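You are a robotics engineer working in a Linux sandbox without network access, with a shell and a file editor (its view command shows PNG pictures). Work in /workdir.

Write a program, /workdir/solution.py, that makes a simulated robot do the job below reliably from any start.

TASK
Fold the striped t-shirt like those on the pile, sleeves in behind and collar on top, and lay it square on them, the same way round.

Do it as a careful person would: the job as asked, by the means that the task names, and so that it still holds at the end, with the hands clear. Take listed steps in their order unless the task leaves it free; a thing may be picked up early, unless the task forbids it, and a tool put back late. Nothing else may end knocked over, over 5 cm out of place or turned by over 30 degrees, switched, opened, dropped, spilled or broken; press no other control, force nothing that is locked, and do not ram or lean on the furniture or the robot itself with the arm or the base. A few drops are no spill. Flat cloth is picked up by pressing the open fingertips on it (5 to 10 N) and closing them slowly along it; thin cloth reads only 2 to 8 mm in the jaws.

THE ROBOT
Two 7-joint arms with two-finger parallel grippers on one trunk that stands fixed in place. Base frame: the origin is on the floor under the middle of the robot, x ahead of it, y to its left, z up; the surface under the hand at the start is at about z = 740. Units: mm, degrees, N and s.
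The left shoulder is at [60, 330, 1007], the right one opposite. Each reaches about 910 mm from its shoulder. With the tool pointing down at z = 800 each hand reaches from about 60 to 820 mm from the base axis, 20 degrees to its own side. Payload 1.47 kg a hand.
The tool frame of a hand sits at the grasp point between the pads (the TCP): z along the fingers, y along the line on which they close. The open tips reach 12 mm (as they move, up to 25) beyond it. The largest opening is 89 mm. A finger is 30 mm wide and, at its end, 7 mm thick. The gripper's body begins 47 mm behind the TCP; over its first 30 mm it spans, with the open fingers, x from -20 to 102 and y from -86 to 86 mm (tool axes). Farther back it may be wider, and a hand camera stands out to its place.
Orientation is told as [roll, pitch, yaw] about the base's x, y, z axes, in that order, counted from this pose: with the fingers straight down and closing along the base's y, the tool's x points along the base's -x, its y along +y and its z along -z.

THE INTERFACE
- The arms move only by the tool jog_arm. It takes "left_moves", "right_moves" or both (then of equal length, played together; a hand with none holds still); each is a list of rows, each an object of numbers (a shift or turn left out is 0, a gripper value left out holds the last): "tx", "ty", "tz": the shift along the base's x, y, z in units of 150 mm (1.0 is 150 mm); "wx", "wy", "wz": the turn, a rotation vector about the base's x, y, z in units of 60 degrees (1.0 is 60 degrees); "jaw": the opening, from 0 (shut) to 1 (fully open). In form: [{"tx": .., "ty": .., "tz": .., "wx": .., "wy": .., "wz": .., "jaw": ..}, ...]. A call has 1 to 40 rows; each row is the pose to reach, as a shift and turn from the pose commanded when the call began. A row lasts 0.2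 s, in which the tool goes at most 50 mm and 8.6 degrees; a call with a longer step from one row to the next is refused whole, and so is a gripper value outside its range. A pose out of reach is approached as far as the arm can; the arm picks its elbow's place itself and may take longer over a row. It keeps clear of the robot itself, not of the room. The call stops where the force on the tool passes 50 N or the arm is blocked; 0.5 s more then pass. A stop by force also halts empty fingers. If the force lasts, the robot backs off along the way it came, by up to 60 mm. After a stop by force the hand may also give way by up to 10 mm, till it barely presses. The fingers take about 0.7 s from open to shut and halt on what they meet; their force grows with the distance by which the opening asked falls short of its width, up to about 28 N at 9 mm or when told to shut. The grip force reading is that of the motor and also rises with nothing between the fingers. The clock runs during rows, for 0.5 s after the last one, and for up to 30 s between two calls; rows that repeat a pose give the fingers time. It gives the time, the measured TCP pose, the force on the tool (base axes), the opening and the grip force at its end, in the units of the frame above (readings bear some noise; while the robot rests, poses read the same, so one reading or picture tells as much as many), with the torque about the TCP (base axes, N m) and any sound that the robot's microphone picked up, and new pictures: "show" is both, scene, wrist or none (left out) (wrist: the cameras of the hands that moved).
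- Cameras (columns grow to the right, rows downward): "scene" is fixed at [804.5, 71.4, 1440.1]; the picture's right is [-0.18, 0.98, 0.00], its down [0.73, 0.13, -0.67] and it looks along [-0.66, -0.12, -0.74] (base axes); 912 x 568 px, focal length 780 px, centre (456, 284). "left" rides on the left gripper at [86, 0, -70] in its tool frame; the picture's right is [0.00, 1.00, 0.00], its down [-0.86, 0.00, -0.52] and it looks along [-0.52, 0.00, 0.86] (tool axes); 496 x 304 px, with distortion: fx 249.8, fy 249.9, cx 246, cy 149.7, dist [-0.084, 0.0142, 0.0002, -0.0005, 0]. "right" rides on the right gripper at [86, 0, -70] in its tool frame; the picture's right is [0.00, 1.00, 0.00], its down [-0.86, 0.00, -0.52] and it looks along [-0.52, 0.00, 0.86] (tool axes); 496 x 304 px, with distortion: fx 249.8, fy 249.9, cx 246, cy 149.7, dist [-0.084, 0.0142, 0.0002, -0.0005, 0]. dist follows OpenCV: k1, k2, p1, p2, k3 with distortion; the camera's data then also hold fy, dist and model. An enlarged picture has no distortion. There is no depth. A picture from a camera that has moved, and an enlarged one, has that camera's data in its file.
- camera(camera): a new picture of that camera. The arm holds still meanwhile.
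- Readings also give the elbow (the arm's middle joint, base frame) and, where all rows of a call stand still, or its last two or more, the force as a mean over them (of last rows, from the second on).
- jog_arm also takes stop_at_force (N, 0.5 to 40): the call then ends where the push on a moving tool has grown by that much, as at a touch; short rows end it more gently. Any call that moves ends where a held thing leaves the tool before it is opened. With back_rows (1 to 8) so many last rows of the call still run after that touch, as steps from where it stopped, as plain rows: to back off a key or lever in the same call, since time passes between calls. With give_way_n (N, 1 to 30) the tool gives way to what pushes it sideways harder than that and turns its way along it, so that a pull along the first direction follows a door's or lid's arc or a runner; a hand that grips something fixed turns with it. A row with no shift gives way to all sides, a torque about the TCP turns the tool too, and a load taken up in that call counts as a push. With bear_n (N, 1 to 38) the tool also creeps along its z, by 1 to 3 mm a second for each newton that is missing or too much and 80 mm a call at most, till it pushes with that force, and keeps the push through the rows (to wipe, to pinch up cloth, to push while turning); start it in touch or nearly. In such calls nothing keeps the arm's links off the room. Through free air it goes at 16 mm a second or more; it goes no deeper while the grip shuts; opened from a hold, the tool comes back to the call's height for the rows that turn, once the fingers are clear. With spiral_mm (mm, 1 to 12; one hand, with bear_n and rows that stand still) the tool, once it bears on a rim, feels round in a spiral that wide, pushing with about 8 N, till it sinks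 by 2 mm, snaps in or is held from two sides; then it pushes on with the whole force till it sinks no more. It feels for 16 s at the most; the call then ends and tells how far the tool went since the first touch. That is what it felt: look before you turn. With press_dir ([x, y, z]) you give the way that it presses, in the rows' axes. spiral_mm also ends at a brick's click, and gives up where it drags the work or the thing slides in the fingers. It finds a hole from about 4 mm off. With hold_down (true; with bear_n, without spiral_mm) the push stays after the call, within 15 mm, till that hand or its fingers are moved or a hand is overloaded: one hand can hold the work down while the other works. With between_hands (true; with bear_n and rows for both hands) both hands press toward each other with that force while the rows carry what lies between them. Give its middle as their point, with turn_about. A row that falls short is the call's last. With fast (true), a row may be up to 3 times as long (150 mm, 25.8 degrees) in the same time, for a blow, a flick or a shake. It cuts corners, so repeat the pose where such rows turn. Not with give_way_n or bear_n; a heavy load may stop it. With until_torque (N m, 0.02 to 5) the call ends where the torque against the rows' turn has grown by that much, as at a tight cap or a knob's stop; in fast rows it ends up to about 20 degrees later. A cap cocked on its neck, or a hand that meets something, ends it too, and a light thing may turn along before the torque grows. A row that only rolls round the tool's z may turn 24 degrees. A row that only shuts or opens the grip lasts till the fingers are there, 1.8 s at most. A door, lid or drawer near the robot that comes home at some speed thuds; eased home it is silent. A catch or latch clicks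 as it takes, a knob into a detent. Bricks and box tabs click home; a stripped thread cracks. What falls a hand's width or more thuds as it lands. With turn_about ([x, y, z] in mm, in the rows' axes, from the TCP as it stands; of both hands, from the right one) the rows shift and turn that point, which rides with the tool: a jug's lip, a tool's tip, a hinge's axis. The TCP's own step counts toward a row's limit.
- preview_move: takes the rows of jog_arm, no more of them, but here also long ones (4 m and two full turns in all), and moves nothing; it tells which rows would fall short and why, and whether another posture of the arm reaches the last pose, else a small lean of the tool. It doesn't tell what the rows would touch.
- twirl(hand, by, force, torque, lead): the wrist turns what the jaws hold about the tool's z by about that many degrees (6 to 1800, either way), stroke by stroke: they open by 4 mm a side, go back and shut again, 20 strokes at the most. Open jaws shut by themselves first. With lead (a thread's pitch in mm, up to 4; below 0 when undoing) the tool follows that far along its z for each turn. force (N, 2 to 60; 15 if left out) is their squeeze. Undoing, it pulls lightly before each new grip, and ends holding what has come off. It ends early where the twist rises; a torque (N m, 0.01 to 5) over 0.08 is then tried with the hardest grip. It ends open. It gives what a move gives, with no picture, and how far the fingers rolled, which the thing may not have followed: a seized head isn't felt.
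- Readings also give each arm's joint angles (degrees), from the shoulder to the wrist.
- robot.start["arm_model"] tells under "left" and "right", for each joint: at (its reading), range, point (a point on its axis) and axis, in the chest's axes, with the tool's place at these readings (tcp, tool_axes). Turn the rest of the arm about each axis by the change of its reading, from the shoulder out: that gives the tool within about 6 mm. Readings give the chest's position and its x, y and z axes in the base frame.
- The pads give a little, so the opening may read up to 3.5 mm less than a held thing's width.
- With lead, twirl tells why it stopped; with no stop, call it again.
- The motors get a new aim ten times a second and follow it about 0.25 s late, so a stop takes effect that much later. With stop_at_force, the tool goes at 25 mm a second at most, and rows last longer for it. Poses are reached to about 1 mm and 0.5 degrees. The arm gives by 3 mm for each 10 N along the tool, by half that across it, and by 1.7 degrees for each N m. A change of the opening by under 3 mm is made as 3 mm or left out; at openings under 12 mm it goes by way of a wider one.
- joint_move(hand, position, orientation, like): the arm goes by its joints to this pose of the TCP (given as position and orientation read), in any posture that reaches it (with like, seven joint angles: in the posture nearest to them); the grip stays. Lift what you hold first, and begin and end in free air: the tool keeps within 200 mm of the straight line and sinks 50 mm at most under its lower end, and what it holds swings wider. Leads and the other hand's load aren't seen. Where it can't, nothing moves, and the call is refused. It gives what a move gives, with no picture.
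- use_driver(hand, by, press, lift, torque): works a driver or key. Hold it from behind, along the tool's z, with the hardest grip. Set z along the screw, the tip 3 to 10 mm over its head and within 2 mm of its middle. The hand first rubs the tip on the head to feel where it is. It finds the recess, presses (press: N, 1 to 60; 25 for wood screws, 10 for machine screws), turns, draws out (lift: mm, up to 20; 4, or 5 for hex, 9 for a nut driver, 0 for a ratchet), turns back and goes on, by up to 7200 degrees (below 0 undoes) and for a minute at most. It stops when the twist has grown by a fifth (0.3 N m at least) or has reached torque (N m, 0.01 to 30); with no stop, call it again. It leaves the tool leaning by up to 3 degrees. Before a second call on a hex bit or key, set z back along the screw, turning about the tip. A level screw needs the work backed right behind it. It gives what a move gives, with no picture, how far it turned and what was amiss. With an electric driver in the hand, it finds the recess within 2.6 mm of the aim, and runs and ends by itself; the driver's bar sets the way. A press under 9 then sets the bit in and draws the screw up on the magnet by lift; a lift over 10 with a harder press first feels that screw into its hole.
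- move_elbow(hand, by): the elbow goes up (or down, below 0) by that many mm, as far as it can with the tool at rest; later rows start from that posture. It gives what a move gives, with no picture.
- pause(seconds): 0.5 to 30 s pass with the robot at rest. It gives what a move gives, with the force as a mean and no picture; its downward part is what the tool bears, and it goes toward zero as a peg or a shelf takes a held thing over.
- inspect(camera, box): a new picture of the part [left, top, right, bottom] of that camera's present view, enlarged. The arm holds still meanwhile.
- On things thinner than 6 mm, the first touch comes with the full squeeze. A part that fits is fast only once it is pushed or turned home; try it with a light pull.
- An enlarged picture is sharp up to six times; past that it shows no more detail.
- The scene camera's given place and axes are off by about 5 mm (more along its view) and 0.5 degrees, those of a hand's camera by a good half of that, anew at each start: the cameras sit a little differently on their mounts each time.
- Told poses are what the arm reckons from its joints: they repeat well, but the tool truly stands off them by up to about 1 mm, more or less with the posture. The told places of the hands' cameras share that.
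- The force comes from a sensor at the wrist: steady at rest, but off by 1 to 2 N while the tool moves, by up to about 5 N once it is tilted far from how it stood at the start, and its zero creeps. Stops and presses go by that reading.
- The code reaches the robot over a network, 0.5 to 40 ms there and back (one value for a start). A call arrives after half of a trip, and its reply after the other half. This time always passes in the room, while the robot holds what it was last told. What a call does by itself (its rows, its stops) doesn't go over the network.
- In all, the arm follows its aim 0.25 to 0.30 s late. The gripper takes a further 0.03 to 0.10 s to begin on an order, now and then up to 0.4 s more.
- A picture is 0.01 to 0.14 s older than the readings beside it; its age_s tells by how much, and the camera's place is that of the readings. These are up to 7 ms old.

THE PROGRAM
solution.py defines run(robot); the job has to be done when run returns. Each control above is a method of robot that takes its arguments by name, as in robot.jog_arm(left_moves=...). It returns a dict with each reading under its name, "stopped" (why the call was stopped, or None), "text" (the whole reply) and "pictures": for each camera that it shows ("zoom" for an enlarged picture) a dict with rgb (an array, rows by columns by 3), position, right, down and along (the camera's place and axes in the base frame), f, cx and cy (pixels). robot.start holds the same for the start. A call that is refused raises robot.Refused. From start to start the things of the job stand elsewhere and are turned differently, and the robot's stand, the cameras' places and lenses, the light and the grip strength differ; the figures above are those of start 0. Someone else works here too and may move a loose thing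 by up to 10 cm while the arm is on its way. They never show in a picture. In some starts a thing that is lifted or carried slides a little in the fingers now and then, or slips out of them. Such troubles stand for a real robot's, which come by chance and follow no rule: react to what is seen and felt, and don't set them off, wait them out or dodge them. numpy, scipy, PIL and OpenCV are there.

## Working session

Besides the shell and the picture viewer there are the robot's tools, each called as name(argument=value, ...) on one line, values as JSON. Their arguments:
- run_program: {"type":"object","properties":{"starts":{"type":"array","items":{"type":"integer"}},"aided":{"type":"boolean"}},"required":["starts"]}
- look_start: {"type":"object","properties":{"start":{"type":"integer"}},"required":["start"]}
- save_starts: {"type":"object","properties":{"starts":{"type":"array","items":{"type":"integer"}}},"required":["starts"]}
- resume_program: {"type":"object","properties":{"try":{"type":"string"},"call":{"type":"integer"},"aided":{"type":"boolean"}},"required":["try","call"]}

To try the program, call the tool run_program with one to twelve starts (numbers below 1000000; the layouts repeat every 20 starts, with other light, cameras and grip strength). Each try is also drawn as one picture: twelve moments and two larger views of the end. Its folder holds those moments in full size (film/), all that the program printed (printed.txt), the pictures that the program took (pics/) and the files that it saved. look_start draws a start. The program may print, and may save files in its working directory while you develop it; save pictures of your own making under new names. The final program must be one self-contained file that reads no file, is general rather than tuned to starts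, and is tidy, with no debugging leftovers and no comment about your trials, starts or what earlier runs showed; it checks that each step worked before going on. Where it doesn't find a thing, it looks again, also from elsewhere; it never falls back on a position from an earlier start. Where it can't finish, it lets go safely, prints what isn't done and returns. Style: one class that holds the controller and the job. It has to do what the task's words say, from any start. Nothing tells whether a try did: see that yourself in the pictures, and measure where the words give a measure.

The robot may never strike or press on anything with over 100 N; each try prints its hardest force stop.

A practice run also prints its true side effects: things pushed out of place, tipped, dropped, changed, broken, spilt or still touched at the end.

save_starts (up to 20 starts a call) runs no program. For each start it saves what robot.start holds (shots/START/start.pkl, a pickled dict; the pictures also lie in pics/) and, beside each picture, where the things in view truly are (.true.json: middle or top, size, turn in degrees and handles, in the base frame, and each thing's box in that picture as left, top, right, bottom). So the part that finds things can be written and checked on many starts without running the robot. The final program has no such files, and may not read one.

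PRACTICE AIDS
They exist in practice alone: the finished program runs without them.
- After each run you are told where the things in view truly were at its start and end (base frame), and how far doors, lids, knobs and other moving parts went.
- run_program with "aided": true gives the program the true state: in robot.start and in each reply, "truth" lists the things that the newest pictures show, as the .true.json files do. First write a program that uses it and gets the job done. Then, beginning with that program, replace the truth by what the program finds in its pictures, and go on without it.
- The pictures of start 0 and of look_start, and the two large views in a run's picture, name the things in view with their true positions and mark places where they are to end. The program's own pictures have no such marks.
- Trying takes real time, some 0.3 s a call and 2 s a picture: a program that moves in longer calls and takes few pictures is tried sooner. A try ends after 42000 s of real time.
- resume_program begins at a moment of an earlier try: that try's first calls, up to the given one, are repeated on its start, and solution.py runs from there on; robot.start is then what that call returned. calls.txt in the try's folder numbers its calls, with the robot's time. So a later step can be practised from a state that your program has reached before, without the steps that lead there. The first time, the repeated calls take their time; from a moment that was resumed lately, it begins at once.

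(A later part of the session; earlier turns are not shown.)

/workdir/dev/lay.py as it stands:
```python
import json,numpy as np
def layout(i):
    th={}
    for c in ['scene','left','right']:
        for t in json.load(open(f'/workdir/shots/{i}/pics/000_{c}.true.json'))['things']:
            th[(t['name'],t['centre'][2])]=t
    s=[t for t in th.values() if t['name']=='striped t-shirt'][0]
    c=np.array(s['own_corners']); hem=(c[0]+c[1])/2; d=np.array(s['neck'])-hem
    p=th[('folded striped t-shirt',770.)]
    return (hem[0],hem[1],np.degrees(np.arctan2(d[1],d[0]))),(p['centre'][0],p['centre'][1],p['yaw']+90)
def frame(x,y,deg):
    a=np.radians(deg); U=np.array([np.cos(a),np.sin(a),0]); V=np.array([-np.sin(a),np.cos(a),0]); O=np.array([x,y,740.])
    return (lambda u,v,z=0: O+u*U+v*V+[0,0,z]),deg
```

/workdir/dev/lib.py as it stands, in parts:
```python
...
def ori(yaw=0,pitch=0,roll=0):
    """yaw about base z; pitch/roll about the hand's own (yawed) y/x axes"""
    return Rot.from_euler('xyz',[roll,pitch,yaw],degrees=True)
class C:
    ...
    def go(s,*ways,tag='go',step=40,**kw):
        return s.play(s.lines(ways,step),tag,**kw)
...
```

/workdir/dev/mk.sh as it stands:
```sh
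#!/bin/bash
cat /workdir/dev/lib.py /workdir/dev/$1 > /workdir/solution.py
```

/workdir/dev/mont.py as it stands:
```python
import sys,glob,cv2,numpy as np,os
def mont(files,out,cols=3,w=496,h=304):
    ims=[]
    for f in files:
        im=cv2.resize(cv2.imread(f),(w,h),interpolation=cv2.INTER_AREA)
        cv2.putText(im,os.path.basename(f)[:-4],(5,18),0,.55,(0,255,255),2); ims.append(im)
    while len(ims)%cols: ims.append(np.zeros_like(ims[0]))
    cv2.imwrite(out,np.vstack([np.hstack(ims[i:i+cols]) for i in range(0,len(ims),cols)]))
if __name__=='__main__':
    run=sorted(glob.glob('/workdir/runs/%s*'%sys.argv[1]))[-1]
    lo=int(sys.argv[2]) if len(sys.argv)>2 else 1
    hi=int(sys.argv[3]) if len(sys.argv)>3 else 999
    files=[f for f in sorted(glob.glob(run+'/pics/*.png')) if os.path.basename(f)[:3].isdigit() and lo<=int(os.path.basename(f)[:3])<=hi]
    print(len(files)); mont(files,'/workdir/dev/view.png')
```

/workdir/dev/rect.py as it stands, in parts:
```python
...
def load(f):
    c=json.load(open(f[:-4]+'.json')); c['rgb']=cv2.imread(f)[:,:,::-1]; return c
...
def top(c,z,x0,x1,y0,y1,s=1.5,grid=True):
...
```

resume_program(try="007_start18", call=27, aided=true)

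```text
start 18: the program ran to its end; ended at 84 s after 26 calls; force stops 0; side effects: none; picture: runs/013_start18/film.png
truly, at the start (base frame, mm): striped t-shirt middle [450.0, 54.0, 742.0], its own corners (two of the hem, then the upper outer ends) [[253.0, 164.0, 742.0], [287.0, -103.0, 744.0], [564.0, -143.0, 743.0], [511.0, 272.0, 743.0]], the middle of its top edge [610.0, 74.0, 742.0], 100% lying open; folded striped t-shirt middle [444.0, -358.0, 770.0], turned -93.0 degrees; folded striped t-shirt middle [452.0, -358.0, 750.0], turned -95.0 degrees
truly, at the end (base frame, mm): striped t-shirt middle [435.0, -357.0, 794.0], its own corners (two of the hem, then the upper outer ends) [[496.0, -308.0, 792.0], [503.0, -404.0, 792.0], [467.0, -341.0, 785.0], [473.0, -310.0, 789.0]], the middle of its top edge [526.0, -366.0, 782.0], 31% lying open; folded striped t-shirt middle [444.0, -358.0, 770.0], turned -93.0 degrees; folded striped t-shirt middle [452.0, -358.0, 750.0], turned -95.0 degrees
.0], [515.0, 68.0, 741.0]], 'lies_open': 0.52, 'neck': [581.0, 97.0, 742.0]}]
up         t=70.8 real=354 stop=None
      l [438.3, 143.5, 983.3] [-10.2, 19.6, 93.8] F [0.1, -0.2, -0.3] gap 7.2 11.2
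      r [452.3, 20.2, 984.9] [-9.9, -14.6, 99.2] F [-0.1, 0.0, 0.3] gap 6.9 23.9
[{'name': 'striped t-shirt', 'centre': [450.0, 82.0, 898.0], 'top_z': 982.0, 'own_corners': [[419.0, 128.0, 806.0], [438.0, 33.0, 808.0], [451.0, 100.0, 867.0], [438.0, 126.0, 849.0]], 'lies_open': 0.14, 'neck': [475.0, 84.0, 815.0]}]
carry      t=74.8 real=437 stop=None
      l [524.5, -299.9, 983.7] [-21.0, 18.6, 79.8] F [0.2, -0.2, -0.5] gap 7.2 11.4
      r [518.0, -421.8, 984.8] [-20.7, -14.3, 92.4] F [-0.4, 0.1, 0.6] gap 6.3 22.6
[{'name': 'striped t-shirt', 'centre': [534.0, -361.0, 899.0], 'top_z': 984.0, 'own_corners': [[512.0, -312.0, 807.0], [519.0, -402.0, 808.0], [538.0, -346.0, 865.0], [528.0, -317.0, 851.0]], 'lies_open': 0.14, 'neck': [560.0, -363.0, 818.0]}]
down       t=77.6 real=496 stop=None
      l [445.1, -295.0, 899.2] [-16.1, 19.5, 81.6] F [0.1, -0.1, 0.0] gap 7.2 10.4
      r [439.7, -418.6, 899.6] [-15.7, -14.6, 91.1] F [-0.2, 0.5, 0.4] gap 6.3 23.4
[{'name': 'striped t-shirt', 'centre': [470.0, -358.0, 825.0], 'top_z': 898.0, 'own_corners': [[503.0, -305.0, 789.0], [512.0, -406.0, 788.0], [473.0, -348.0, 785.0], [475.0, -312.0, 789.0]], 'lies_open': 0.21, 'neck': [540.0, -362.0, 765.0]}]
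down       t=79.1 real=538 stop=None
      l [383.4, -292.5, 829.6] [-8.4, 19.8, 84.1] F [0.4, -0.6, -0.6] gap 7.2 10.8
      r [375.1, -415.2, 829.0] [-8.2, -14.6, 88.8] F [0.2, 0.0, 0.4] gap 6.3 23.2
[{'name': 'striped t-shirt', 'centre': [435.0, -357.0, 795.0], 'top_z': 828.0, 'own_corners': [[494.0, -307.0, 794.0], [501.0, -403.0, 793.0], [467.0, -341.0, 786.0], [473.0, -310.0, 790.0]], 'lies_open': 0.29, 'neck': [525.0, -365.0, 782.0]}]
off        t=81.9 real=574 stop=None
      l [386.7, -292.0, 953.1] [0.0, 19.9, 87.0] F [0.3, 0.0, 0.0] gap 36.3 0.1
      r [381.2, -415.7, 954.7] [0.1, -15.1, 87.0] F [-0.4, -0.2, 0.6] gap 35.7 0.0
go         t=84.2 real=579 stop=None
      l [437.2, 79.7, 1000.1] [-0.3, 0.0, 89.7] F [0.4, -0.3, -0.2] gap 88.5 0.1
      r [443.4, -377.6, 990.1] [0.0, -0.1, 87.2] F [0.1, 0.0, -0.2] gap 88.8 0.0
[{'name': 'striped t-shirt', 'centre': [435.0, -357.0, 794.0], 'top_z': 815.0, 'own_corners': [[496.0, -308.0, 792.0], [503.0, -404.0, 792.0], [467.0, -341.0, 785.0], [473.0, -310.0, 789.0]], 'lies_open': 0.31, 'neck': [526.0, -366.0, 782.0]}]
```

```bash
cd /workdir; head -30 runs/013_start18/printed.txt; python3 dev/mont.py 013
```

```text
go         t=53.5 real=7 stop=None
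      l [416.4, 249.6, 940.2] [0.1, 0.2, 7.0] F [0.2, 0.1, -0.4] gap 39.9 0.1
      r [457.5, -86.9, 940.5] [-0.1, 0.2, 7.3] F [0.2, 0.1, 0.0] gap 39.9 0.1
spin       t=57.2 real=14 stop=None
      l [416.1, 249.5, 939.8] [0.2, -0.1, 96.8] F [-0.1, -0.2, 0.0] gap 39.9 0.1
      r [458.0, -88.2, 940.6] [-0.2, 0.1, 97.3] F [0.4, 0.2, -0.2] gap 39.9 0.0
over       t=59.0 real=24 stop=None
      l [430.2, 141.7, 788.0] [-0.1, 20.0, 96.8] F [0.3, 0.0, -0.2] gap 50.1 0.1
      r [445.3, 20.0, 786.9] [0.0, -15.2, 96.9] F [-0.3, 0.2, 1.0] gap 50.1 0.0
pinch      t=67.7 real=292 stop=None
      l [431.0, 141.6, 771.8] [-0.5, 20.3, 97.0] F [0.5, 0.8, 6.5] gap 7.5 11.6
      r [445.5, 20.8, 771.7] [-0.2, -14.9, 97.3] F [-0.6, -0.3, 6.8] gap 7.2 23.8
[{'name': 'striped t-shirt', 'centre': [444.0, 81.0, 747.0], 'top_z': 770.0, 'own_corners': [[283.0, 117.0, 742.0], [297.0, 16.0, 742.0], [508.0, 117.0, 746.0], [515.0, 68.0, 741.0]], 'lies_open': 0.52, 'neck': [581.0, 97.0, 742.0]}]
up         t=70.8 real=354 stop=None
      l [438.3, 143.5, 983.3] [-10.2, 19.6, 93.8] F [0.1, -0.2, -0.3] gap 7.2 11.2
      r [452.3, 20.2, 984.9] [-9.9, -14.6, 99.2] F [-0.1, 0.0, 0.3] gap 6.9 23.9
[{'name': 'striped t-shirt', 'centre': [450.0, 82.0, 898.0], 'top_z': 982.0, 'own_corners': [[419.0, 128.0, 806.0], [438.0, 33.0, 808.0], [451.0, 100.0, 867.0], [438.0, 126.0, 849.0]], 'lies_open': 0.14, 'neck': [475.0, 84.0, 815.0]}]
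carry      t=74.8 real=437 stop=None
      l [524.5, -299.9, 983.7] [-21.0, 18.6, 79.8] F [0.2, -0.2, -0.5] gap 7.2 11.4
      r [518.0, -421.8, 984.8] [-20.7, -14.3, 92.4] F [-0.4, 0.1, 0.6] gap 6.3 22.6
[{'name': 'striped t-shirt', 'centre': [534.0, -361.0, 899.0], 'top_z': 984.0, 'own_corners': [[512.0, -312.0, 807.0], [519.0, -402.0, 808.0], [538.0, -346.0, 865.0], [528.0, -317.0, 851.0]], 'lies_open': 0.14, 'neck': [560.0, -363.0, 818.0]}]
down       t=77.6 real=496 stop=None
      l [445.1, -295.0, 899.2] [-16.1, 19.5, 81.6] F [0.1, -0.1, 0.0] gap 7.2 10.4
      r [439.7, -418.6, 899.6] [-15.7, -14.6, 91.1] F [-0.2, 0.5, 0.4] gap 6.3 23.4
[{'name': 'striped t-shirt', 'centre': [470.0, -358.0, 825.0], 'top_z': 898.0, 'own_corners': [[503.0, -305.0, 789.0], [512.0, -406.0, 788.0], [473.0, -348.0, 785.0], [475.0, -312.0, 789.0]], 'lies_open': 0.21, 'neck': [540.0, -362.0, 765.0]}]
down       t=79.1 real=538 stop=None
      l [383.4, -292.5, 829.6] [-8.4, 19.8, 84.1] F [0.4, -0.6, -0.6] gap 7.2 10.8
      r [375.1, -415.2, 829.0] [-8.2, -14.6, 88.8] F [0.2, 0.0, 0.4] gap 6.3 23.2
[{'name': 'striped t-shirt', 'centre': [435.0, -357.0, 795.0], 'top_z': 828.0, 'own_corners': [[494.0, -307.0, 794.0], [501.0, -403.0, 793.0], [467.0, -341.0, 786.0], [473.0, -310.0, 790.0]], 'lies_open': 0.29, 'neck': [525.0, -365.0, 782.0]}]
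off        t=81.9 real=574 stop=None
17
```

View /workdir/dev/view.png

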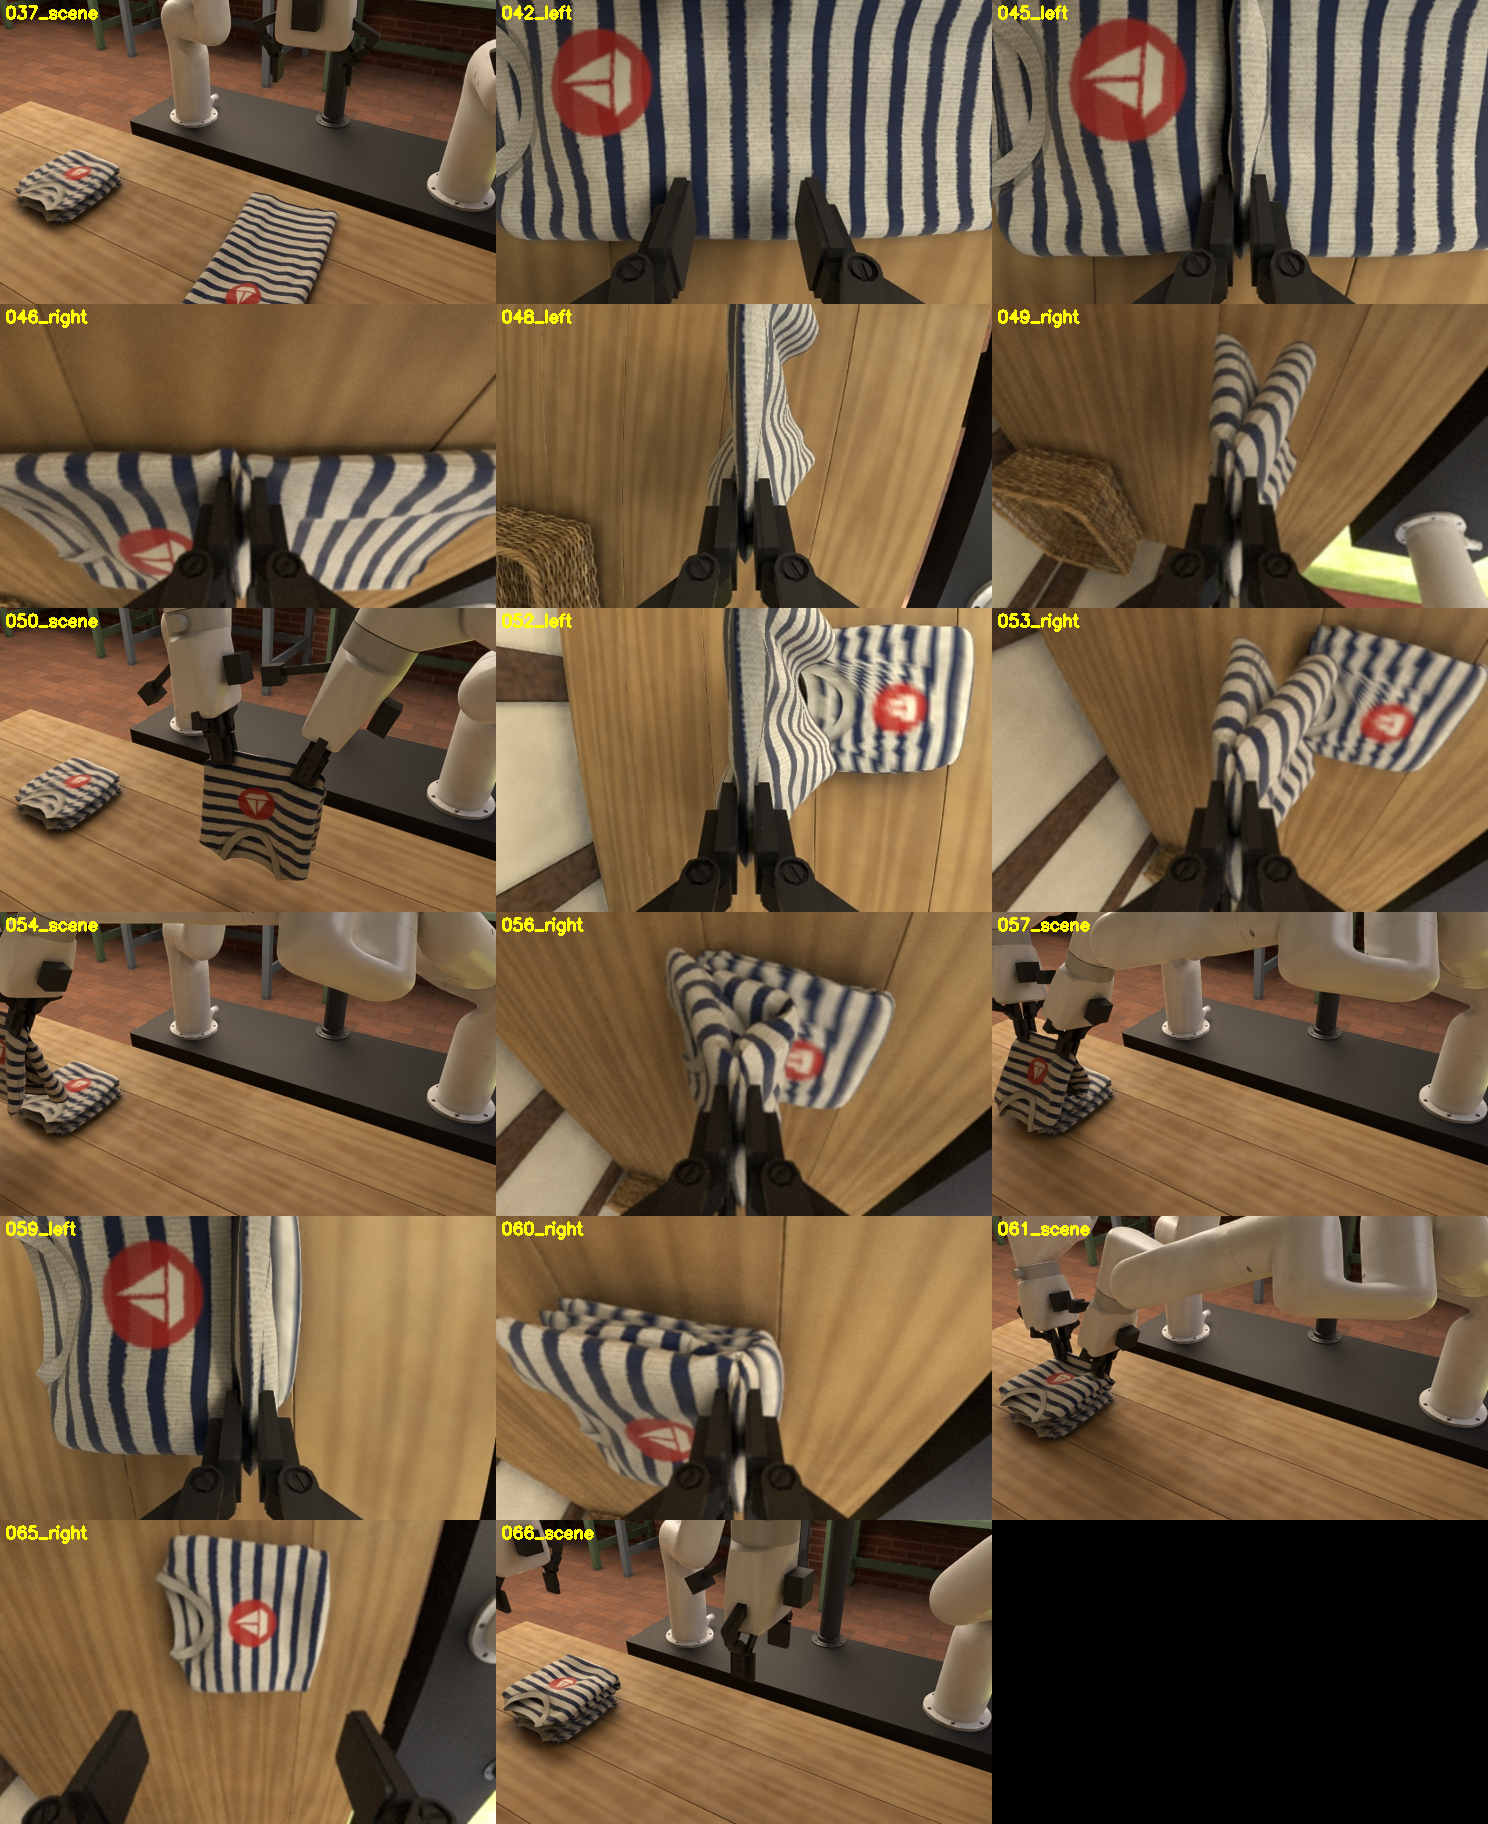

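View /workdir/runs/013_start18/film.png

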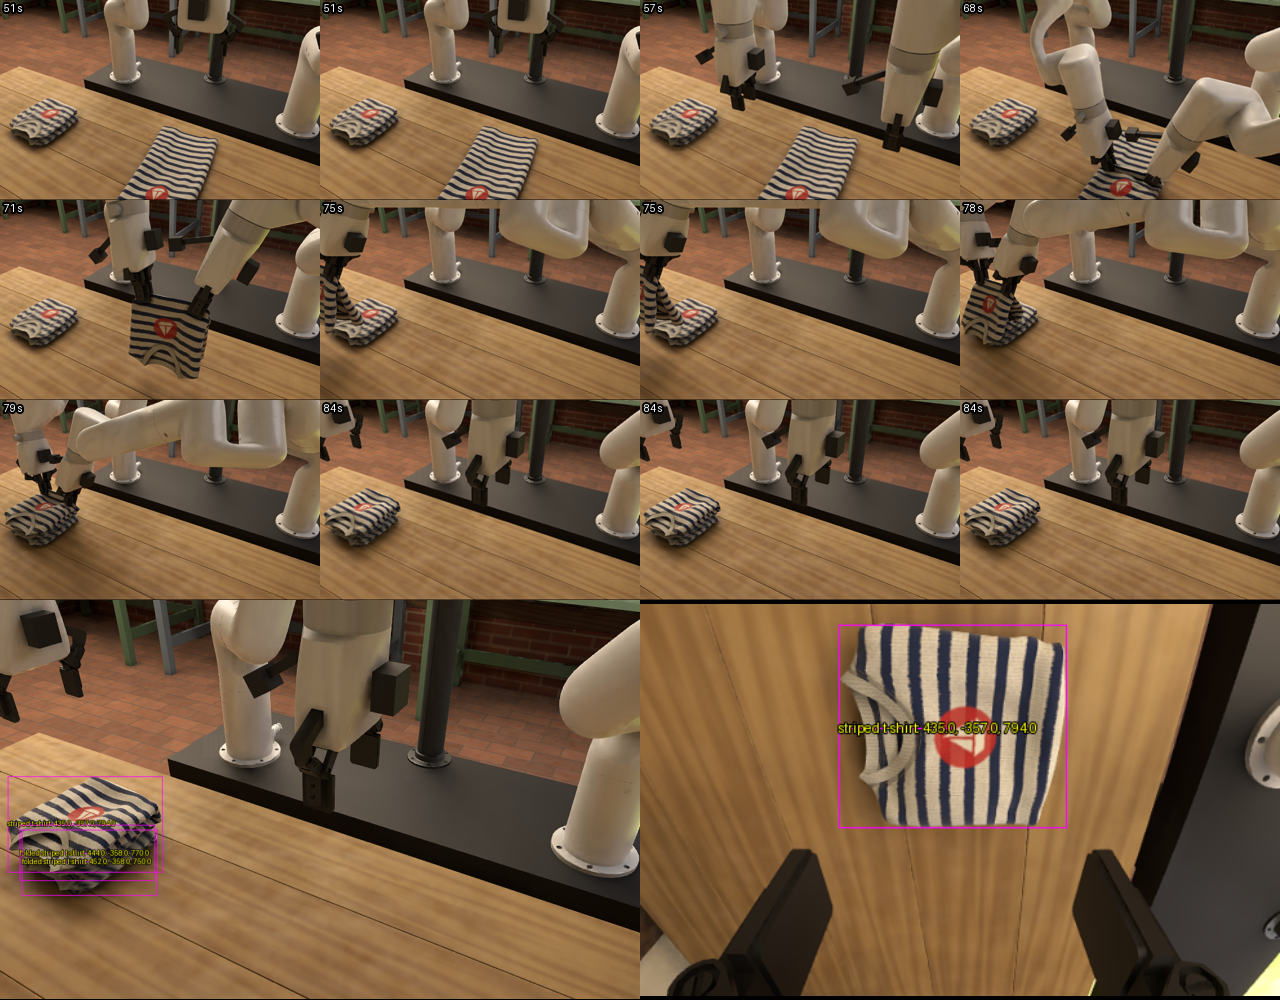

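```bash
cd /workdir; python3 - <<'E'
import sys; sys.path.insert(0,'dev')
from rect import *
from lay import *
G,b=frame(444,-358,-3)
def box(im,x1,y1,s):
    pts=np.array([[(y1-G(u,v)[1])*s,(x1-G(u,v)[0])*s] for u,v in((89,81.5),(89,-81.5),(-89,-81.5),(-89,81.5))])
    cv2.polylines(im,[pts.round().astype('i4')],True,(255,0,255),1); return im
a=box(top(load('runs/013_start18/pics/065_right.png'),800,320,570,-480,-230,2.5),570,-230,2.5)
c=box(top(load('runs/012_start18/pics/006_left.png'),780,320,570,-480,-230,2.5),570,-230,2.5)
cv2.imwrite('dev/view.png',np.hstack([a,c]))
E
```

```text
(no output)
```

View /workdir/dev/view.png

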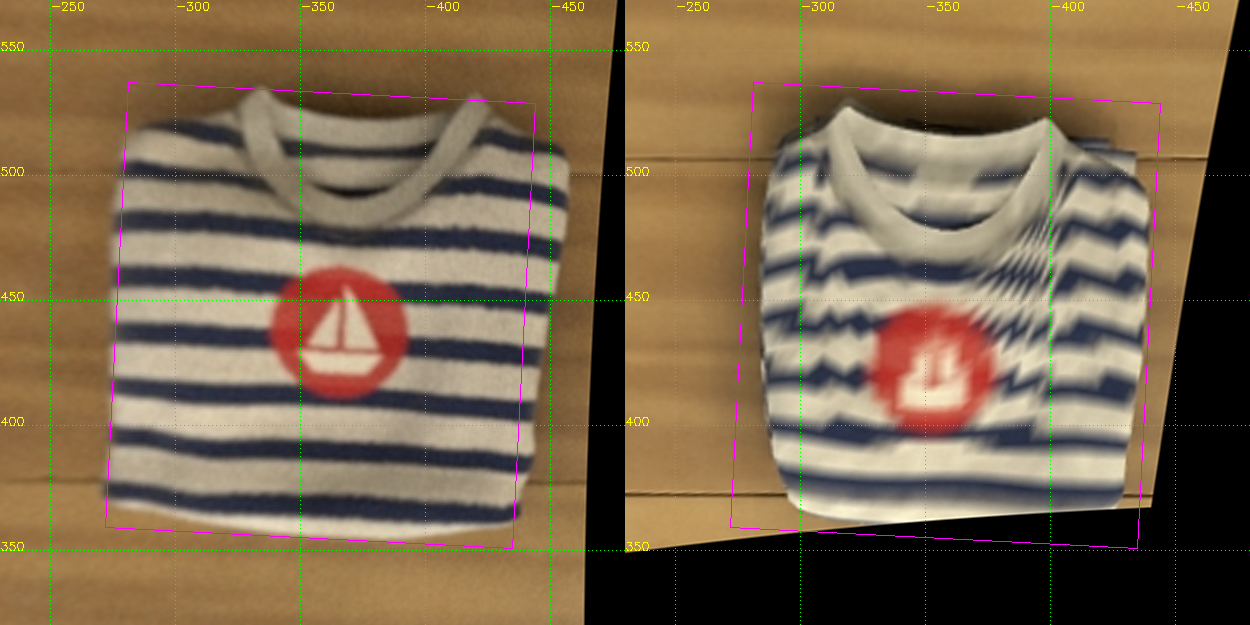

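```bash
cd /workdir/dev; cat > e11.py <<'E'
import pickle
def run(robot):
    c=C(robot); out={}
    c.go(dict(left=([320,60,1090],ori(),1),right=([320,-330,1090],ori(),1)),step=48)
    truth=[]
    for k in H:
        r=robot.camera(camera=k); out[k]=r['pictures'][k]; truth+=r['truth']
    out['truth']=truth
    t=[t for t in truth if t['name'].startswith('folded') and t['centre'][2]>760][0]
    G,b=frame(t['centre'][0]+3,t['centre'][1]-4,t['yaw']+92)
    q=ori(b,20); cam=G(-15,0,340)
    c.go(dict(right=(cam-q.apply([-86,0,70]),q,1)),step=48)
    out['pile']=robot.camera(camera='right')['pictures']['right']
    out['start']=robot.start['pictures']
    pickle.dump(out,open('look.pkl','wb'))
E
./mk.sh e11.py
```

```text
(no output)
```

run_program(starts=[100,101,102,103,104,105,106,107,108,109,110,111], aided=true)

```text
start 100: the program ran to its end; ended at 5 s after 5 calls; force stops 0; side effects: none; picture: runs/014_start100/film.png
truly, at the start (base frame, mm): striped t-shirt middle [461.0, -4.0, 742.0], its own corners (two of the hem, then the upper outer ends) [[267.0, 112.0, 742.0], [292.0, -156.0, 744.0], [568.0, -204.0, 743.0], [528.0, 212.0, 743.0]], the middle of its top edge [621.0, 11.0, 742.0], 100% lying open; folded striped t-shirt middle [414.0, -357.0, 770.0], turned -104.0 degrees; folded striped t-shirt middle [422.0, -363.0, 750.0], turned -107.0 degrees
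truly, at the end (base frame, mm): striped t-shirt middle [461.0, -4.0, 742.0], its own corners (two of the hem, then the upper outer ends) [[267.0, 112.0, 742.0], [292.0, -156.0, 744.0], [568.0, -204.0, 743.0], [528.0, 212.0, 743.0]], the middle of its top edge [621.0, 11.0, 742.0], 100% lying open; folded striped t-shirt middle [414.0, -357.0, 770.0], turned -104.0 degrees; folded striped t-shirt middle [422.0, -363.0, 750.0], turned -107.0 degrees
go         t=2.6 real=5 stop=None
      l [320.6, 60.4, 1090.1] [0.1, -0.1, 0.1] F [0.0, 0.0, 0.0] gap 88.7 0.0
      r [319.7, -330.4, 1090.0] [0.1, 0.0, 0.1] F [0.2, 0.3, -0.1] gap 88.7 0.0
go         t=4.8 real=11 stop=None
      l [321.1, 60.3, 1090.1] [0.1, -0.1, 0.1] F [-0.3, 0.1, -0.3] gap 88.7 0.1
      r [459.1, -369.1, 984.5] [-0.5, 20.2, -12.2] F [0.4, 0.6, -0.1] gap 88.7 0.1

start 101: the program ran to its end; ended at 3 s after 5 calls; force stops 0; side effects: none; picture: runs/014_start101/film.png
truly, at the start (base frame, mm): striped t-shirt middle [544.0, -54.0, 742.0], its own corners (two of the hem, then the upper outer ends) [[354.0, 71.0, 742.0], [369.0, -198.0, 744.0], [642.0, -258.0, 743.0], [620.0, 160.0, 743.0]], the middle of its top edge [704.0, -45.0, 742.0], 100% lying open; folded striped t-shirt middle [512.0, -404.0, 770.0], turned -109.0 degrees; folded striped t-shirt middle [520.0, -410.0, 750.0], turned -111.0 degrees
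truly, at the end (base frame, mm): striped t-shirt middle [544.0, -54.0, 742.0], its own corners (two of the hem, then the upper outer ends) [[354.0, 71.0, 742.0], [369.0, -198.0, 744.0], [642.0, -258.0, 743.0], [620.0, 160.0, 743.0]], the middle of its top edge [704.0, -45.0, 742.0], 100% lying open; folded striped t-shirt middle [512.0, -404.0, 770.0], turned -109.0 degrees; folded striped t-shirt middle [520.0, -410.0, 750.0], turned -111.0 degrees
go         t=1.4 real=3 stop=None
      l [319.1, 60.8, 1089.7] [0.0, -0.1, 0.1] F [0.0, 0.2, -0.1] gap 88.8 0.1
      r [320.0, -330.1, 1089.8] [0.0, -0.3, 0.0] F [-0.4, 0.2, -0.3] gap 88.8 0.0
go         t=3.4 real=9 stop=None
      l [320.0, 60.0, 1090.0] [0.0, 0.0, 0.1] F [0.0, 0.1, 0.0] gap 88.8 0.0
      r [555.3, -419.9, 985.4] [0.0, 20.3, -17.0] F [-0.1, -0.2, -0.3] gap 88.8 0.0

start 102: the program ran to its end; ended at 3 s after 5 calls; force stops 0; side effects: none; picture: runs/014_start102/film.png
truly, at the start (base frame, mm): striped t-shirt middle [500.0, 29.0, 742.0], its own corners (two of the hem, then the upper outer ends) [[298.0, 131.0, 742.0], [344.0, -134.0, 744.0], [622.0, -162.0, 743.0], [552.0, 250.0, 743.0]], the middle of its top edge [659.0, 56.0, 742.0], 100% lying open; folded striped t-shirt middle [350.0, -336.0, 770.0], turned -90.0 degrees; folded striped t-shirt middle [358.0, -333.0, 750.0], turned -92.0 degrees
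truly, at the end (base frame, mm): striped t-shirt middle [500.0, 29.0, 742.0], its own corners (two of the hem, then the upper outer ends) [[298.0, 131.0, 742.0], [344.0, -134.0, 744.0], [622.0, -162.0, 743.0], [552.0, 250.0, 743.0]], the middle of its top edge [659.0, 56.0, 742.0], 100% lying open; folded striped t-shirt middle [350.0, -336.0, 770.0], turned -90.0 degrees; folded striped t-shirt middle [358.0, -333.0, 750.0], turned -92.0 degrees
go         t=1.4 real=4 stop=None
      l [319.6, 60.3, 1089.7] [0.1, -0.1, 0.1] F [0.4, 0.0, 0.1] gap 88.8 0.1
      r [319.6, -330.0, 1090.2] [0.1, -0.4, 0.0] F [-0.2, 0.4, 0.1] gap 88.8 0.1
go         t=2.5 real=9 stop=None
      l [320.2, 59.2, 1090.3] [0.0, -0.1, 0.0] F [-0.4, 0.0, 0.3] gap 88.8 0.2
      r [394.8, -339.1, 984.1] [-0.3, 20.6, 1.7] F [-0.1, 0.2, 0.1] gap 88.8 0.0

start 103: the program ran to its end; ended at 4 s after 5 calls; force stops 0; side effects: none; picture: runs/014_start103/film.png
truly, at the start (base frame, mm): striped t-shirt middle [474.0, 64.0, 742.0], its own corners (two of the hem, then the upper outer ends) [[272.0, 165.0, 742.0], [318.0, -100.0, 744.0], [597.0, -127.0, 743.0], [525.0, 285.0, 743.0]], the middle of its top edge [633.0, 92.0, 742.0], 100% lying open; folded striped t-shirt middle [538.0, -367.0, 770.0], turned -116.0 degrees; folded striped t-shirt middle [546.0, -370.0, 750.0], turned -119.0 degrees
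truly, at the end (base frame, mm): striped t-shirt middle [474.0, 64.0, 742.0], its own corners (two of the hem, then the upper outer ends) [[272.0, 165.0, 742.0], [318.0, -100.0, 744.0], [597.0, -127.0, 743.0], [525.0, 285.0, 743.0]], the middle of its top edge [633.0, 92.0, 742.0], 100% lying open; folded striped t-shirt middle [538.0, -367.0, 770.0], turned -116.0 degrees; folded striped t-shirt middle [546.0, -370.0, 750.0], turned -119.0 degrees
go         t=1.8 real=5 stop=None
      l [320.3, 60.2, 1089.7] [0.1, -0.1, 0.1] F [0.2, 0.5, -0.5] gap 88.9 0.1
      r [319.5, -330.7, 1089.5] [0.1, -0.3, 0.1] F [0.0, 0.1, -0.1] gap 88.9 0.1
go         t=3.7 real=10 stop=None
      l [320.0, 60.1, 1089.9] [0.0, 0.0, 0.1] F [-0.2, 0.0, 0.4] gap 88.9 0.1
      r [579.5, -388.5, 984.9] [-0.3, 20.2, -24.3] F [-0.1, 0.8, -0.4] gap 88.9 0.0

start 104: the program ran to its end; ended at 3 s after 5 calls; force stops 0; side effects: none; picture: runs/014_start104/film.png
truly, at the start (base frame, mm): striped t-shirt middle [445.0, 73.0, 742.0], its own corners (two of the hem, then the upper outer ends) [[234.0, 155.0, 742.0], [306.0, -105.0, 744.0], [585.0, -105.0, 743.0], [474.0, 298.0, 743.0]], the middle of its top edge [601.0, 116.0, 742.0], 100% lying open; folded striped t-shirt middle [397.0, -356.0, 770.0], turned -95.0 degrees; folded striped t-shirt middle [405.0, -358.0, 750.0], turned -98.0 degrees
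truly, at the end (base frame, mm): striped t-shirt middle [445.0, 73.0, 742.0], its own corners (two of the hem, then the upper outer ends) [[234.0, 155.0, 742.0], [306.0, -105.0, 744.0], [585.0, -105.0, 743.0], [474.0, 298.0, 743.0]], the middle of its top edge [601.0, 116.0, 742.0], 100% lying open; folded striped t-shirt middle [397.0, -356.0, 770.0], turned -95.0 degrees; folded striped t-shirt middle [405.0, -358.0, 750.0], turned -98.0 degrees
go         t=1.6 real=3 stop=None
      l [319.6, 59.9, 1089.9] [0.1, 0.0, 0.1] F [0.0, -0.4, -0.1] gap 88.7 0.1
      r [319.3, -330.4, 1089.4] [0.1, -0.2, 0.1] F [-0.1, 0.4, 0.0] gap 88.7 0.1
go         t=3.0 real=9 stop=None
      l [319.5, 59.9, 1090.3] [0.0, 0.0, 0.1] F [0.2, 0.1, 0.1] gap 88.7 0.1
      r [442.4, -362.5, 985.9] [-0.1, 20.4, -3.2] F [0.2, 0.3, 0.7] gap 88.7 0.0

start 105: the program ran to its end; ended at 3 s after 5 calls; force stops 0; side effects: none; picture: runs/014_start105/film.png
truly, at the start (base frame, mm): striped t-shirt middle [472.0, 24.0, 742.0], its own corners (two of the hem, then the upper outer ends) [[294.0, 164.0, 742.0], [286.0, -105.0, 744.0], [553.0, -187.0, 743.0], [565.0, 230.0, 743.0]], the middle of its top edge [632.0, 19.0, 742.0], 100% lying open; folded striped t-shirt middle [434.0, -376.0, 770.0], turned -78.0 degrees; folded striped t-shirt middle [442.0, -365.0, 750.0], turned -81.0 degrees
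truly, at the end (base frame, mm): striped t-shirt middle [472.0, 24.0, 742.0], its own corners (two of the hem, then the upper outer ends) [[294.0, 164.0, 742.0], [286.0, -105.0, 744.0], [553.0, -187.0, 743.0], [565.0, 230.0, 743.0]], the middle of its top edge [632.0, 19.0, 742.0], 100% lying open; folded striped t-shirt middle [434.0, -376.0, 770.0], turned -78.0 degrees; folded striped t-shirt middle [442.0, -365.0, 750.0], turned -81.0 degrees
go         t=1.8 real=4 stop=None
      l [319.2, 60.0, 1089.5] [0.1, 0.0, 0.0] F [0.0, 0.1, 0.5] gap 88.8 0.0
      r [319.5, -330.7, 1090.2] [0.1, -0.4, 0.0] F [-0.3, 0.1, -0.2] gap 88.8 0.1
go         t=3.4 real=9 stop=None
      l [319.5, 60.2, 1089.5] [0.0, 0.1, 0.0] F [-0.2, -0.1, 0.0] gap 88.8 0.1
      r [477.8, -370.2, 984.1] [-0.1, 20.5, 13.9] F [-0.1, -0.2, 0.2] gap 88.8 0.0

start 106: the program ran to its end; ended at 3 s after 5 calls; force stops 0; side effects: none; picture: runs/014_start106/film.png
truly, at the start (base frame, mm): striped t-shirt middle [467.0, 12.0, 742.0], its own corners (two of the hem, then the upper outer ends) [[272.0, 128.0, 742.0], [299.0, -140.0, 744.0], [574.0, -188.0, 743.0], [533.0, 228.0, 743.0]], the middle of its top edge [627.0, 27.0, 742.0], 100% lying open; folded striped t-shirt middle [404.0, -352.0, 770.0], turned -102.0 degrees; folded striped t-shirt middle [413.0, -358.0, 750.0], turned -104.0 degrees
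truly, at the end (base frame, mm): striped t-shirt middle [467.0, 12.0, 742.0], its own corners (two of the hem, then the upper outer ends) [[272.0, 128.0, 742.0], [299.0, -140.0, 744.0], [574.0, -188.0, 743.0], [533.0, 228.0, 743.0]], the middle of its top edge [627.0, 27.0, 742.0], 100% lying open; folded striped t-shirt middle [404.0, -352.0, 770.0], turned -102.0 degrees; folded striped t-shirt middle [413.0, -358.0, 750.0], turned -104.0 degrees
go         t=1.6 real=4 stop=None
      l [320.3, 59.9, 1090.0] [0.0, -0.1, 0.1] F [0.3, 0.3, 0.5] gap 88.8 0.1
      r [319.7, -330.5, 1089.9] [0.1, -0.3, 0.0] F [0.2, 0.2, -0.2] gap 88.8 0.0
go         t=3.2 real=9 stop=None
      l [320.6, 60.0, 1090.1] [0.0, 0.0, 0.1] F [0.2, 0.2, 0.3] gap 88.8 0.1
      r [448.2, -363.4, 984.9] [-0.4, 20.3, -10.2] F [-1.2, -0.1, 1.2] gap 88.8 0.0

start 107: the program ran to its end; ended at 3 s after 5 calls; force stops 0; side effects: none; picture: runs/014_start107/film.png
truly, at the start (base frame, mm): striped t-shirt middle [520.0, -23.0, 742.0], its own corners (two of the hem, then the upper outer ends) [[355.0, 132.0, 742.0], [323.0, -135.0, 744.0], [582.0, -241.0, 743.0], [631.0, 174.0, 743.0]], the middle of its top edge [679.0, -42.0, 742.0], 100% lying open; folded striped t-shirt middle [420.0, -390.0, 770.0], turned -88.0 degrees; folded striped t-shirt middle [428.0, -387.0, 750.0], turned -91.0 degrees
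truly, at the end (base frame, mm): striped t-shirt middle [520.0, -23.0, 742.0], its own corners (two of the hem, then the upper outer ends) [[355.0, 132.0, 742.0], [323.0, -135.0, 744.0], [582.0, -241.0, 743.0], [631.0, 174.0, 743.0]], the middle of its top edge [679.0, -42.0, 742.0], 100% lying open; folded striped t-shirt middle [420.0, -390.0, 770.0], turned -88.0 degrees; folded striped t-shirt middle [428.0, -387.0, 750.0], turned -91.0 degrees
go         t=1.4 real=3 stop=None
      l [319.7, 60.3, 1089.1] [0.0, -0.2, 0.2] F [0.0, 0.2, -0.5] gap 88.8 0.0
      r [320.1, -330.0, 1090.4] [0.1, -0.3, -0.1] F [-0.1, 0.3, -0.5] gap 88.8 0.1
go         t=2.8 real=7 stop=None
      l [319.8, 60.1, 1089.8] [-0.1, 0.0, 0.2] F [-0.1, 0.3, 0.1] gap 88.8 0.0
      r [464.1, -391.4, 984.4] [-0.1, 20.7, 4.2] F [-0.2, -0.1, 0.4] gap 88.8 0.0

start 108: the program ran to its end; ended at 5 s after 5 calls; force stops 0; side effects: none; picture: runs/014_start108/film.png
truly, at the start (base frame, mm): striped t-shirt middle [470.0, 123.0, 742.0], its own corners (two of the hem, then the upper outer ends) [[300.0, 272.0, 742.0], [277.0, 4.0, 744.0], [539.0, -93.0, 743.0], [575.0, 323.0, 743.0]], the middle of its top edge [630.0, 109.0, 742.0], 100% lying open; folded striped t-shirt middle [370.0, -228.0, 770.0], turned -122.0 degrees; folded striped t-shirt middle [378.0, -228.0, 750.0], turned -125.0 degrees
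truly, at the end (base frame, mm): striped t-shirt middle [470.0, 123.0, 742.0], its own corners (two of the hem, then the upper outer ends) [[300.0, 272.0, 742.0], [277.0, 4.0, 744.0], [539.0, -93.0, 743.0], [575.0, 323.0, 743.0]], the middle of its top edge [630.0, 109.0, 742.0], 100% lying open; folded striped t-shirt middle [370.0, -228.0, 770.0], turned -122.0 degrees; folded striped t-shirt middle [378.0, -228.0, 750.0], turned -125.0 degrees
go         t=2.8 real=6 stop=None
      l [320.3, 61.1, 1089.7] [0.0, 0.1, 0.0] F [-0.1, 0.0, 0.1] gap 88.8 0.1
      r [320.5, -329.5, 1089.9] [0.0, 0.1, 0.1] F [0.0, -0.2, -0.2] gap 88.8 0.0
go         t=5.2 real=12 stop=None
      l [320.4, 61.2, 1089.8] [0.0, 0.1, 0.0] F [0.1, 0.0, 0.2] gap 88.8 0.0
      r [408.2, -253.5, 985.3] [-0.1, 20.0, -30.1] F [0.1, 0.1, 0.0] gap 88.8 0.1

start 109: the program ran to its end; ended at 3 s after 5 calls; force stops 0; side effects: none; picture: runs/014_start109/film.png
truly, at the start (base frame, mm): striped t-shirt middle [457.0, 6.0, 742.0], its own corners (two of the hem, then the upper outer ends) [[278.0, 145.0, 742.0], [272.0, -124.0, 744.0], [540.0, -205.0, 743.0], [549.0, 213.0, 743.0]], the middle of its top edge [617.0, 2.0, 742.0], 100% lying open; folded striped t-shirt middle [411.0, -368.0, 770.0], turned -92.0 degrees; folded striped t-shirt middle [419.0, -368.0, 750.0], turned -95.0 degrees
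truly, at the end (base frame, mm): striped t-shirt middle [457.0, 6.0, 742.0], its own corners (two of the hem, then the upper outer ends) [[278.0, 145.0, 742.0], [272.0, -124.0, 744.0], [540.0, -205.0, 743.0], [549.0, 213.0, 743.0]], the middle of its top edge [617.0, 2.0, 742.0], 100% lying open; folded striped t-shirt middle [411.0, -368.0, 770.0], turned -92.0 degrees; folded striped t-shirt middle [419.0, -368.0, 750.0], turned -95.0 degrees
go         t=1.4 real=3 stop=None
      l [319.8, 59.6, 1089.7] [0.1, -0.1, 0.1] F [-0.3, 0.0, -0.2] gap 88.8 0.0
      r [319.9, -330.2, 1089.9] [0.0, -0.3, -0.1] F [-0.1, 0.7, -0.6] gap 88.8 0.1
go         t=2.8 real=8 stop=None
      l [319.9, 59.7, 1090.0] [0.0, 0.0, 0.0] F [-0.2, 0.2, -0.2] gap 88.8 0.1
      r [456.1, -372.4, 985.2] [-0.2, 20.6, -0.1] F [-0.2, -0.4, 0.1] gap 88.8 0.0

start 110: the program ran to its end; ended at 7 s after 5 calls; force stops 0; side effects: none; picture: runs/014_start110/film.png
truly, at the start (base frame, mm): striped t-shirt middle [445.0, 166.0, 742.0], its own corners (two of the hem, then the upper outer ends) [[243.0, 268.0, 742.0], [289.0, 2.0, 744.0], [567.0, -26.0, 743.0], [497.0, 386.0, 743.0]], the middle of its top edge [604.0, 193.0, 742.0], 100% lying open; folded striped t-shirt middle [512.0, -229.0, 770.0], turned -85.0 degrees; folded striped t-shirt middle [521.0, -222.0, 750.0], turned -87.0 degrees
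truly, at the end (base frame, mm): striped t-shirt middle [445.0, 166.0, 742.0], its own corners (two of the hem, then the upper outer ends) [[243.0, 268.0, 742.0], [289.0, 2.0, 744.0], [567.0, -26.0, 743.0], [497.0, 386.0, 743.0]], the middle of its top edge [604.0, 193.0, 742.0], 100% lying open; folded striped t-shirt middle [512.0, -229.0, 770.0], turned -85.0 degrees; folded striped t-shirt middle [521.0, -222.0, 750.0], turned -87.0 degrees
go         t=2.8 real=5 stop=None
      l [320.9, 61.3, 1089.6] [0.0, 0.0, 0.0] F [-0.1, 0.1, 0.0] gap 88.7 0.0
      r [320.4, -328.7, 1090.3] [0.0, 0.0, 0.0] F [0.0, 0.3, 0.0] gap 88.7 0.1
go         t=6.7 real=16 stop=None
      l [321.0, 61.4, 1089.6] [0.0, 0.0, 0.0] F [0.0, 0.0, -0.2] gap 88.7 0.1
      r [555.5, -228.9, 985.5] [0.1, 20.0, 7.1] F [0.2, 0.3, 0.3] gap 88.7 0.0

start 111: the program ran to its end; ended at 5 s after 5 calls; force stops 0; side effects: none; picture: runs/014_start111/film.png
truly, at the start (base frame, mm): striped t-shirt middle [453.0, 42.0, 742.0], its own corners (two of the hem, then the upper outer ends) [[267.0, 172.0, 742.0], [274.0, -97.0, 744.0], [546.0, -164.0, 743.0], [534.0, 254.0, 743.0]], the middle of its top edge [613.0, 47.0, 742.0], 100% lying open; folded striped t-shirt middle [453.0, -363.0, 770.0], turned -90.0 degrees; folded striped t-shirt middle [461.0, -361.0, 750.0], turned -93.0 degrees; wicker basket middle [820.0, 490.0, 805.0], turned -87.0 degrees
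truly, at the end (base frame, mm): striped t-shirt middle [453.0, 42.0, 742.0], its own corners (two of the hem, then the upper outer ends) [[267.0, 172.0, 742.0], [274.0, -97.0, 744.0], [546.0, -164.0, 743.0], [534.0, 254.0, 743.0]], the middle of its top edge [613.0, 47.0, 742.0], 100% lying open; folded striped t-shirt middle [453.0, -363.0, 770.0], turned -90.0 degrees; folded striped t-shirt middle [461.0, -361.0, 750.0], turned -93.0 degrees
go         t=2.8 real=7 stop=None
      l [320.5, 60.3, 1090.2] [0.0, -0.1, 0.1] F [0.3, 0.3, -0.2] gap 88.9 0.0
      r [319.8, -330.3, 1090.1] [0.0, -0.1, 0.2] F [0.2, 0.1, -0.1] gap 88.9 0.0
go         t=4.6 real=13 stop=None
      l [320.5, 60.5, 1090.1] [-0.1, -0.1, 0.1] F [-0.2, 0.1, -0.3] gap 88.9 0.0
      r [498.3, -365.6, 984.5] [-0.1, 20.3, 1.6] F [-0.2, 0.6, -0.1] gap 88.9 0.1
```

```bash
cd /workdir; ls runs; cat runs/*start100/printed.txt; ls runs/*start100
```

```text
002_start1
003_start0
004_start18
005_start18
006_start18
007_start18
008_start18
009_start18
010_start18
011_start18
012_start18
013_start18
014_start100
014_start101
014_start102
014_start103
014_start104
014_start105
014_start106
014_start107
014_start108
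014_start109
014_start110
014_start111
go         t=2.6 real=5 stop=None
      l [320.6, 60.4, 1090.1] [0.1, -0.1, 0.1] F [0.0, 0.0, 0.0] gap 88.7 0.0
      r [319.7, -330.4, 1090.0] [0.1, 0.0, 0.1] F [0.2, 0.3, -0.1] gap 88.7 0.0
go         t=4.8 real=11 stop=None
      l [321.1, 60.3, 1090.1] [0.1, -0.1, 0.1] F [-0.3, 0.1, -0.3] gap 88.7 0.1
      r [459.1, -369.1, 984.5] [-0.5, 20.2, -12.2] F [0.4, 0.6, -0.1] gap 88.7 0.1
calls.txt
film
film.png
look.pkl
pics
printed.txt
solution.py
```

```bash
cd /workdir; ls -la --time-style=full-iso runs/014_*/look.pkl | awk '{print $7,$9}'; python3 - <<'E'
import pickle,glob,cv2,numpy as np
rows=[]
for f in sorted(glob.glob('runs/014_*/look.pkl'))[:12:2]:
    d=pickle.load(open(f,'rb')); rows.append(np.hstack([d[k]['rgb'][:,:,::-1] for k in('left','right','pile')]))
print(d['left'].keys(), {k:v for k,v in d['left'].items() if k!='rgb'})
cv2.imwrite('dev/view.png',np.vstack(rows))
E
```

```text
02:16:46.154124924 runs/014_start100/look.pkl
02:17:14.900078345 runs/014_start101/look.pkl
02:17:11.092078206 runs/014_start102/look.pkl
02:17:14.556910691 runs/014_start103/look.pkl
02:16:42.041310279 runs/014_start104/look.pkl
02:17:13.232898380 runs/014_start105/look.pkl
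02:16:45.586129828 runs/014_start106/look.pkl
02:17:09.388078144 runs/014_start107/look.pkl
02:17:15.468320847 runs/014_start108/look.pkl
02:16:40.720077096 runs/014_start109/look.pkl
02:16:51.917072911 runs/014_start110/look.pkl
02:16:48.342859064 runs/014_start111/look.pkl
dict_keys(['position', 'right', 'down', 'along', 'f', 'cx', 'cy', 'fy', 'dist', 'model', 'age_s', 'rgb']) {'position': array([ 233.9,   61.2, 1159.7]), 'right': array([-2.e-04,  1.e+00,  7.e-04]), 'down': array([ 8.562e-01, -3.000e-04,  5.167e-01]), 'along': array([ 5.167e-01,  7.000e-04, -8.562e-01]), 'f': 249.8, 'cx': 246.0, 'cy': 149.7, 'fy': 249.9, 'dist': array([-0.084 ,  0.0142,  0.0002, -0.0005,  0.    ]), 'model': 'radial', 'age_s': 0.114}
```

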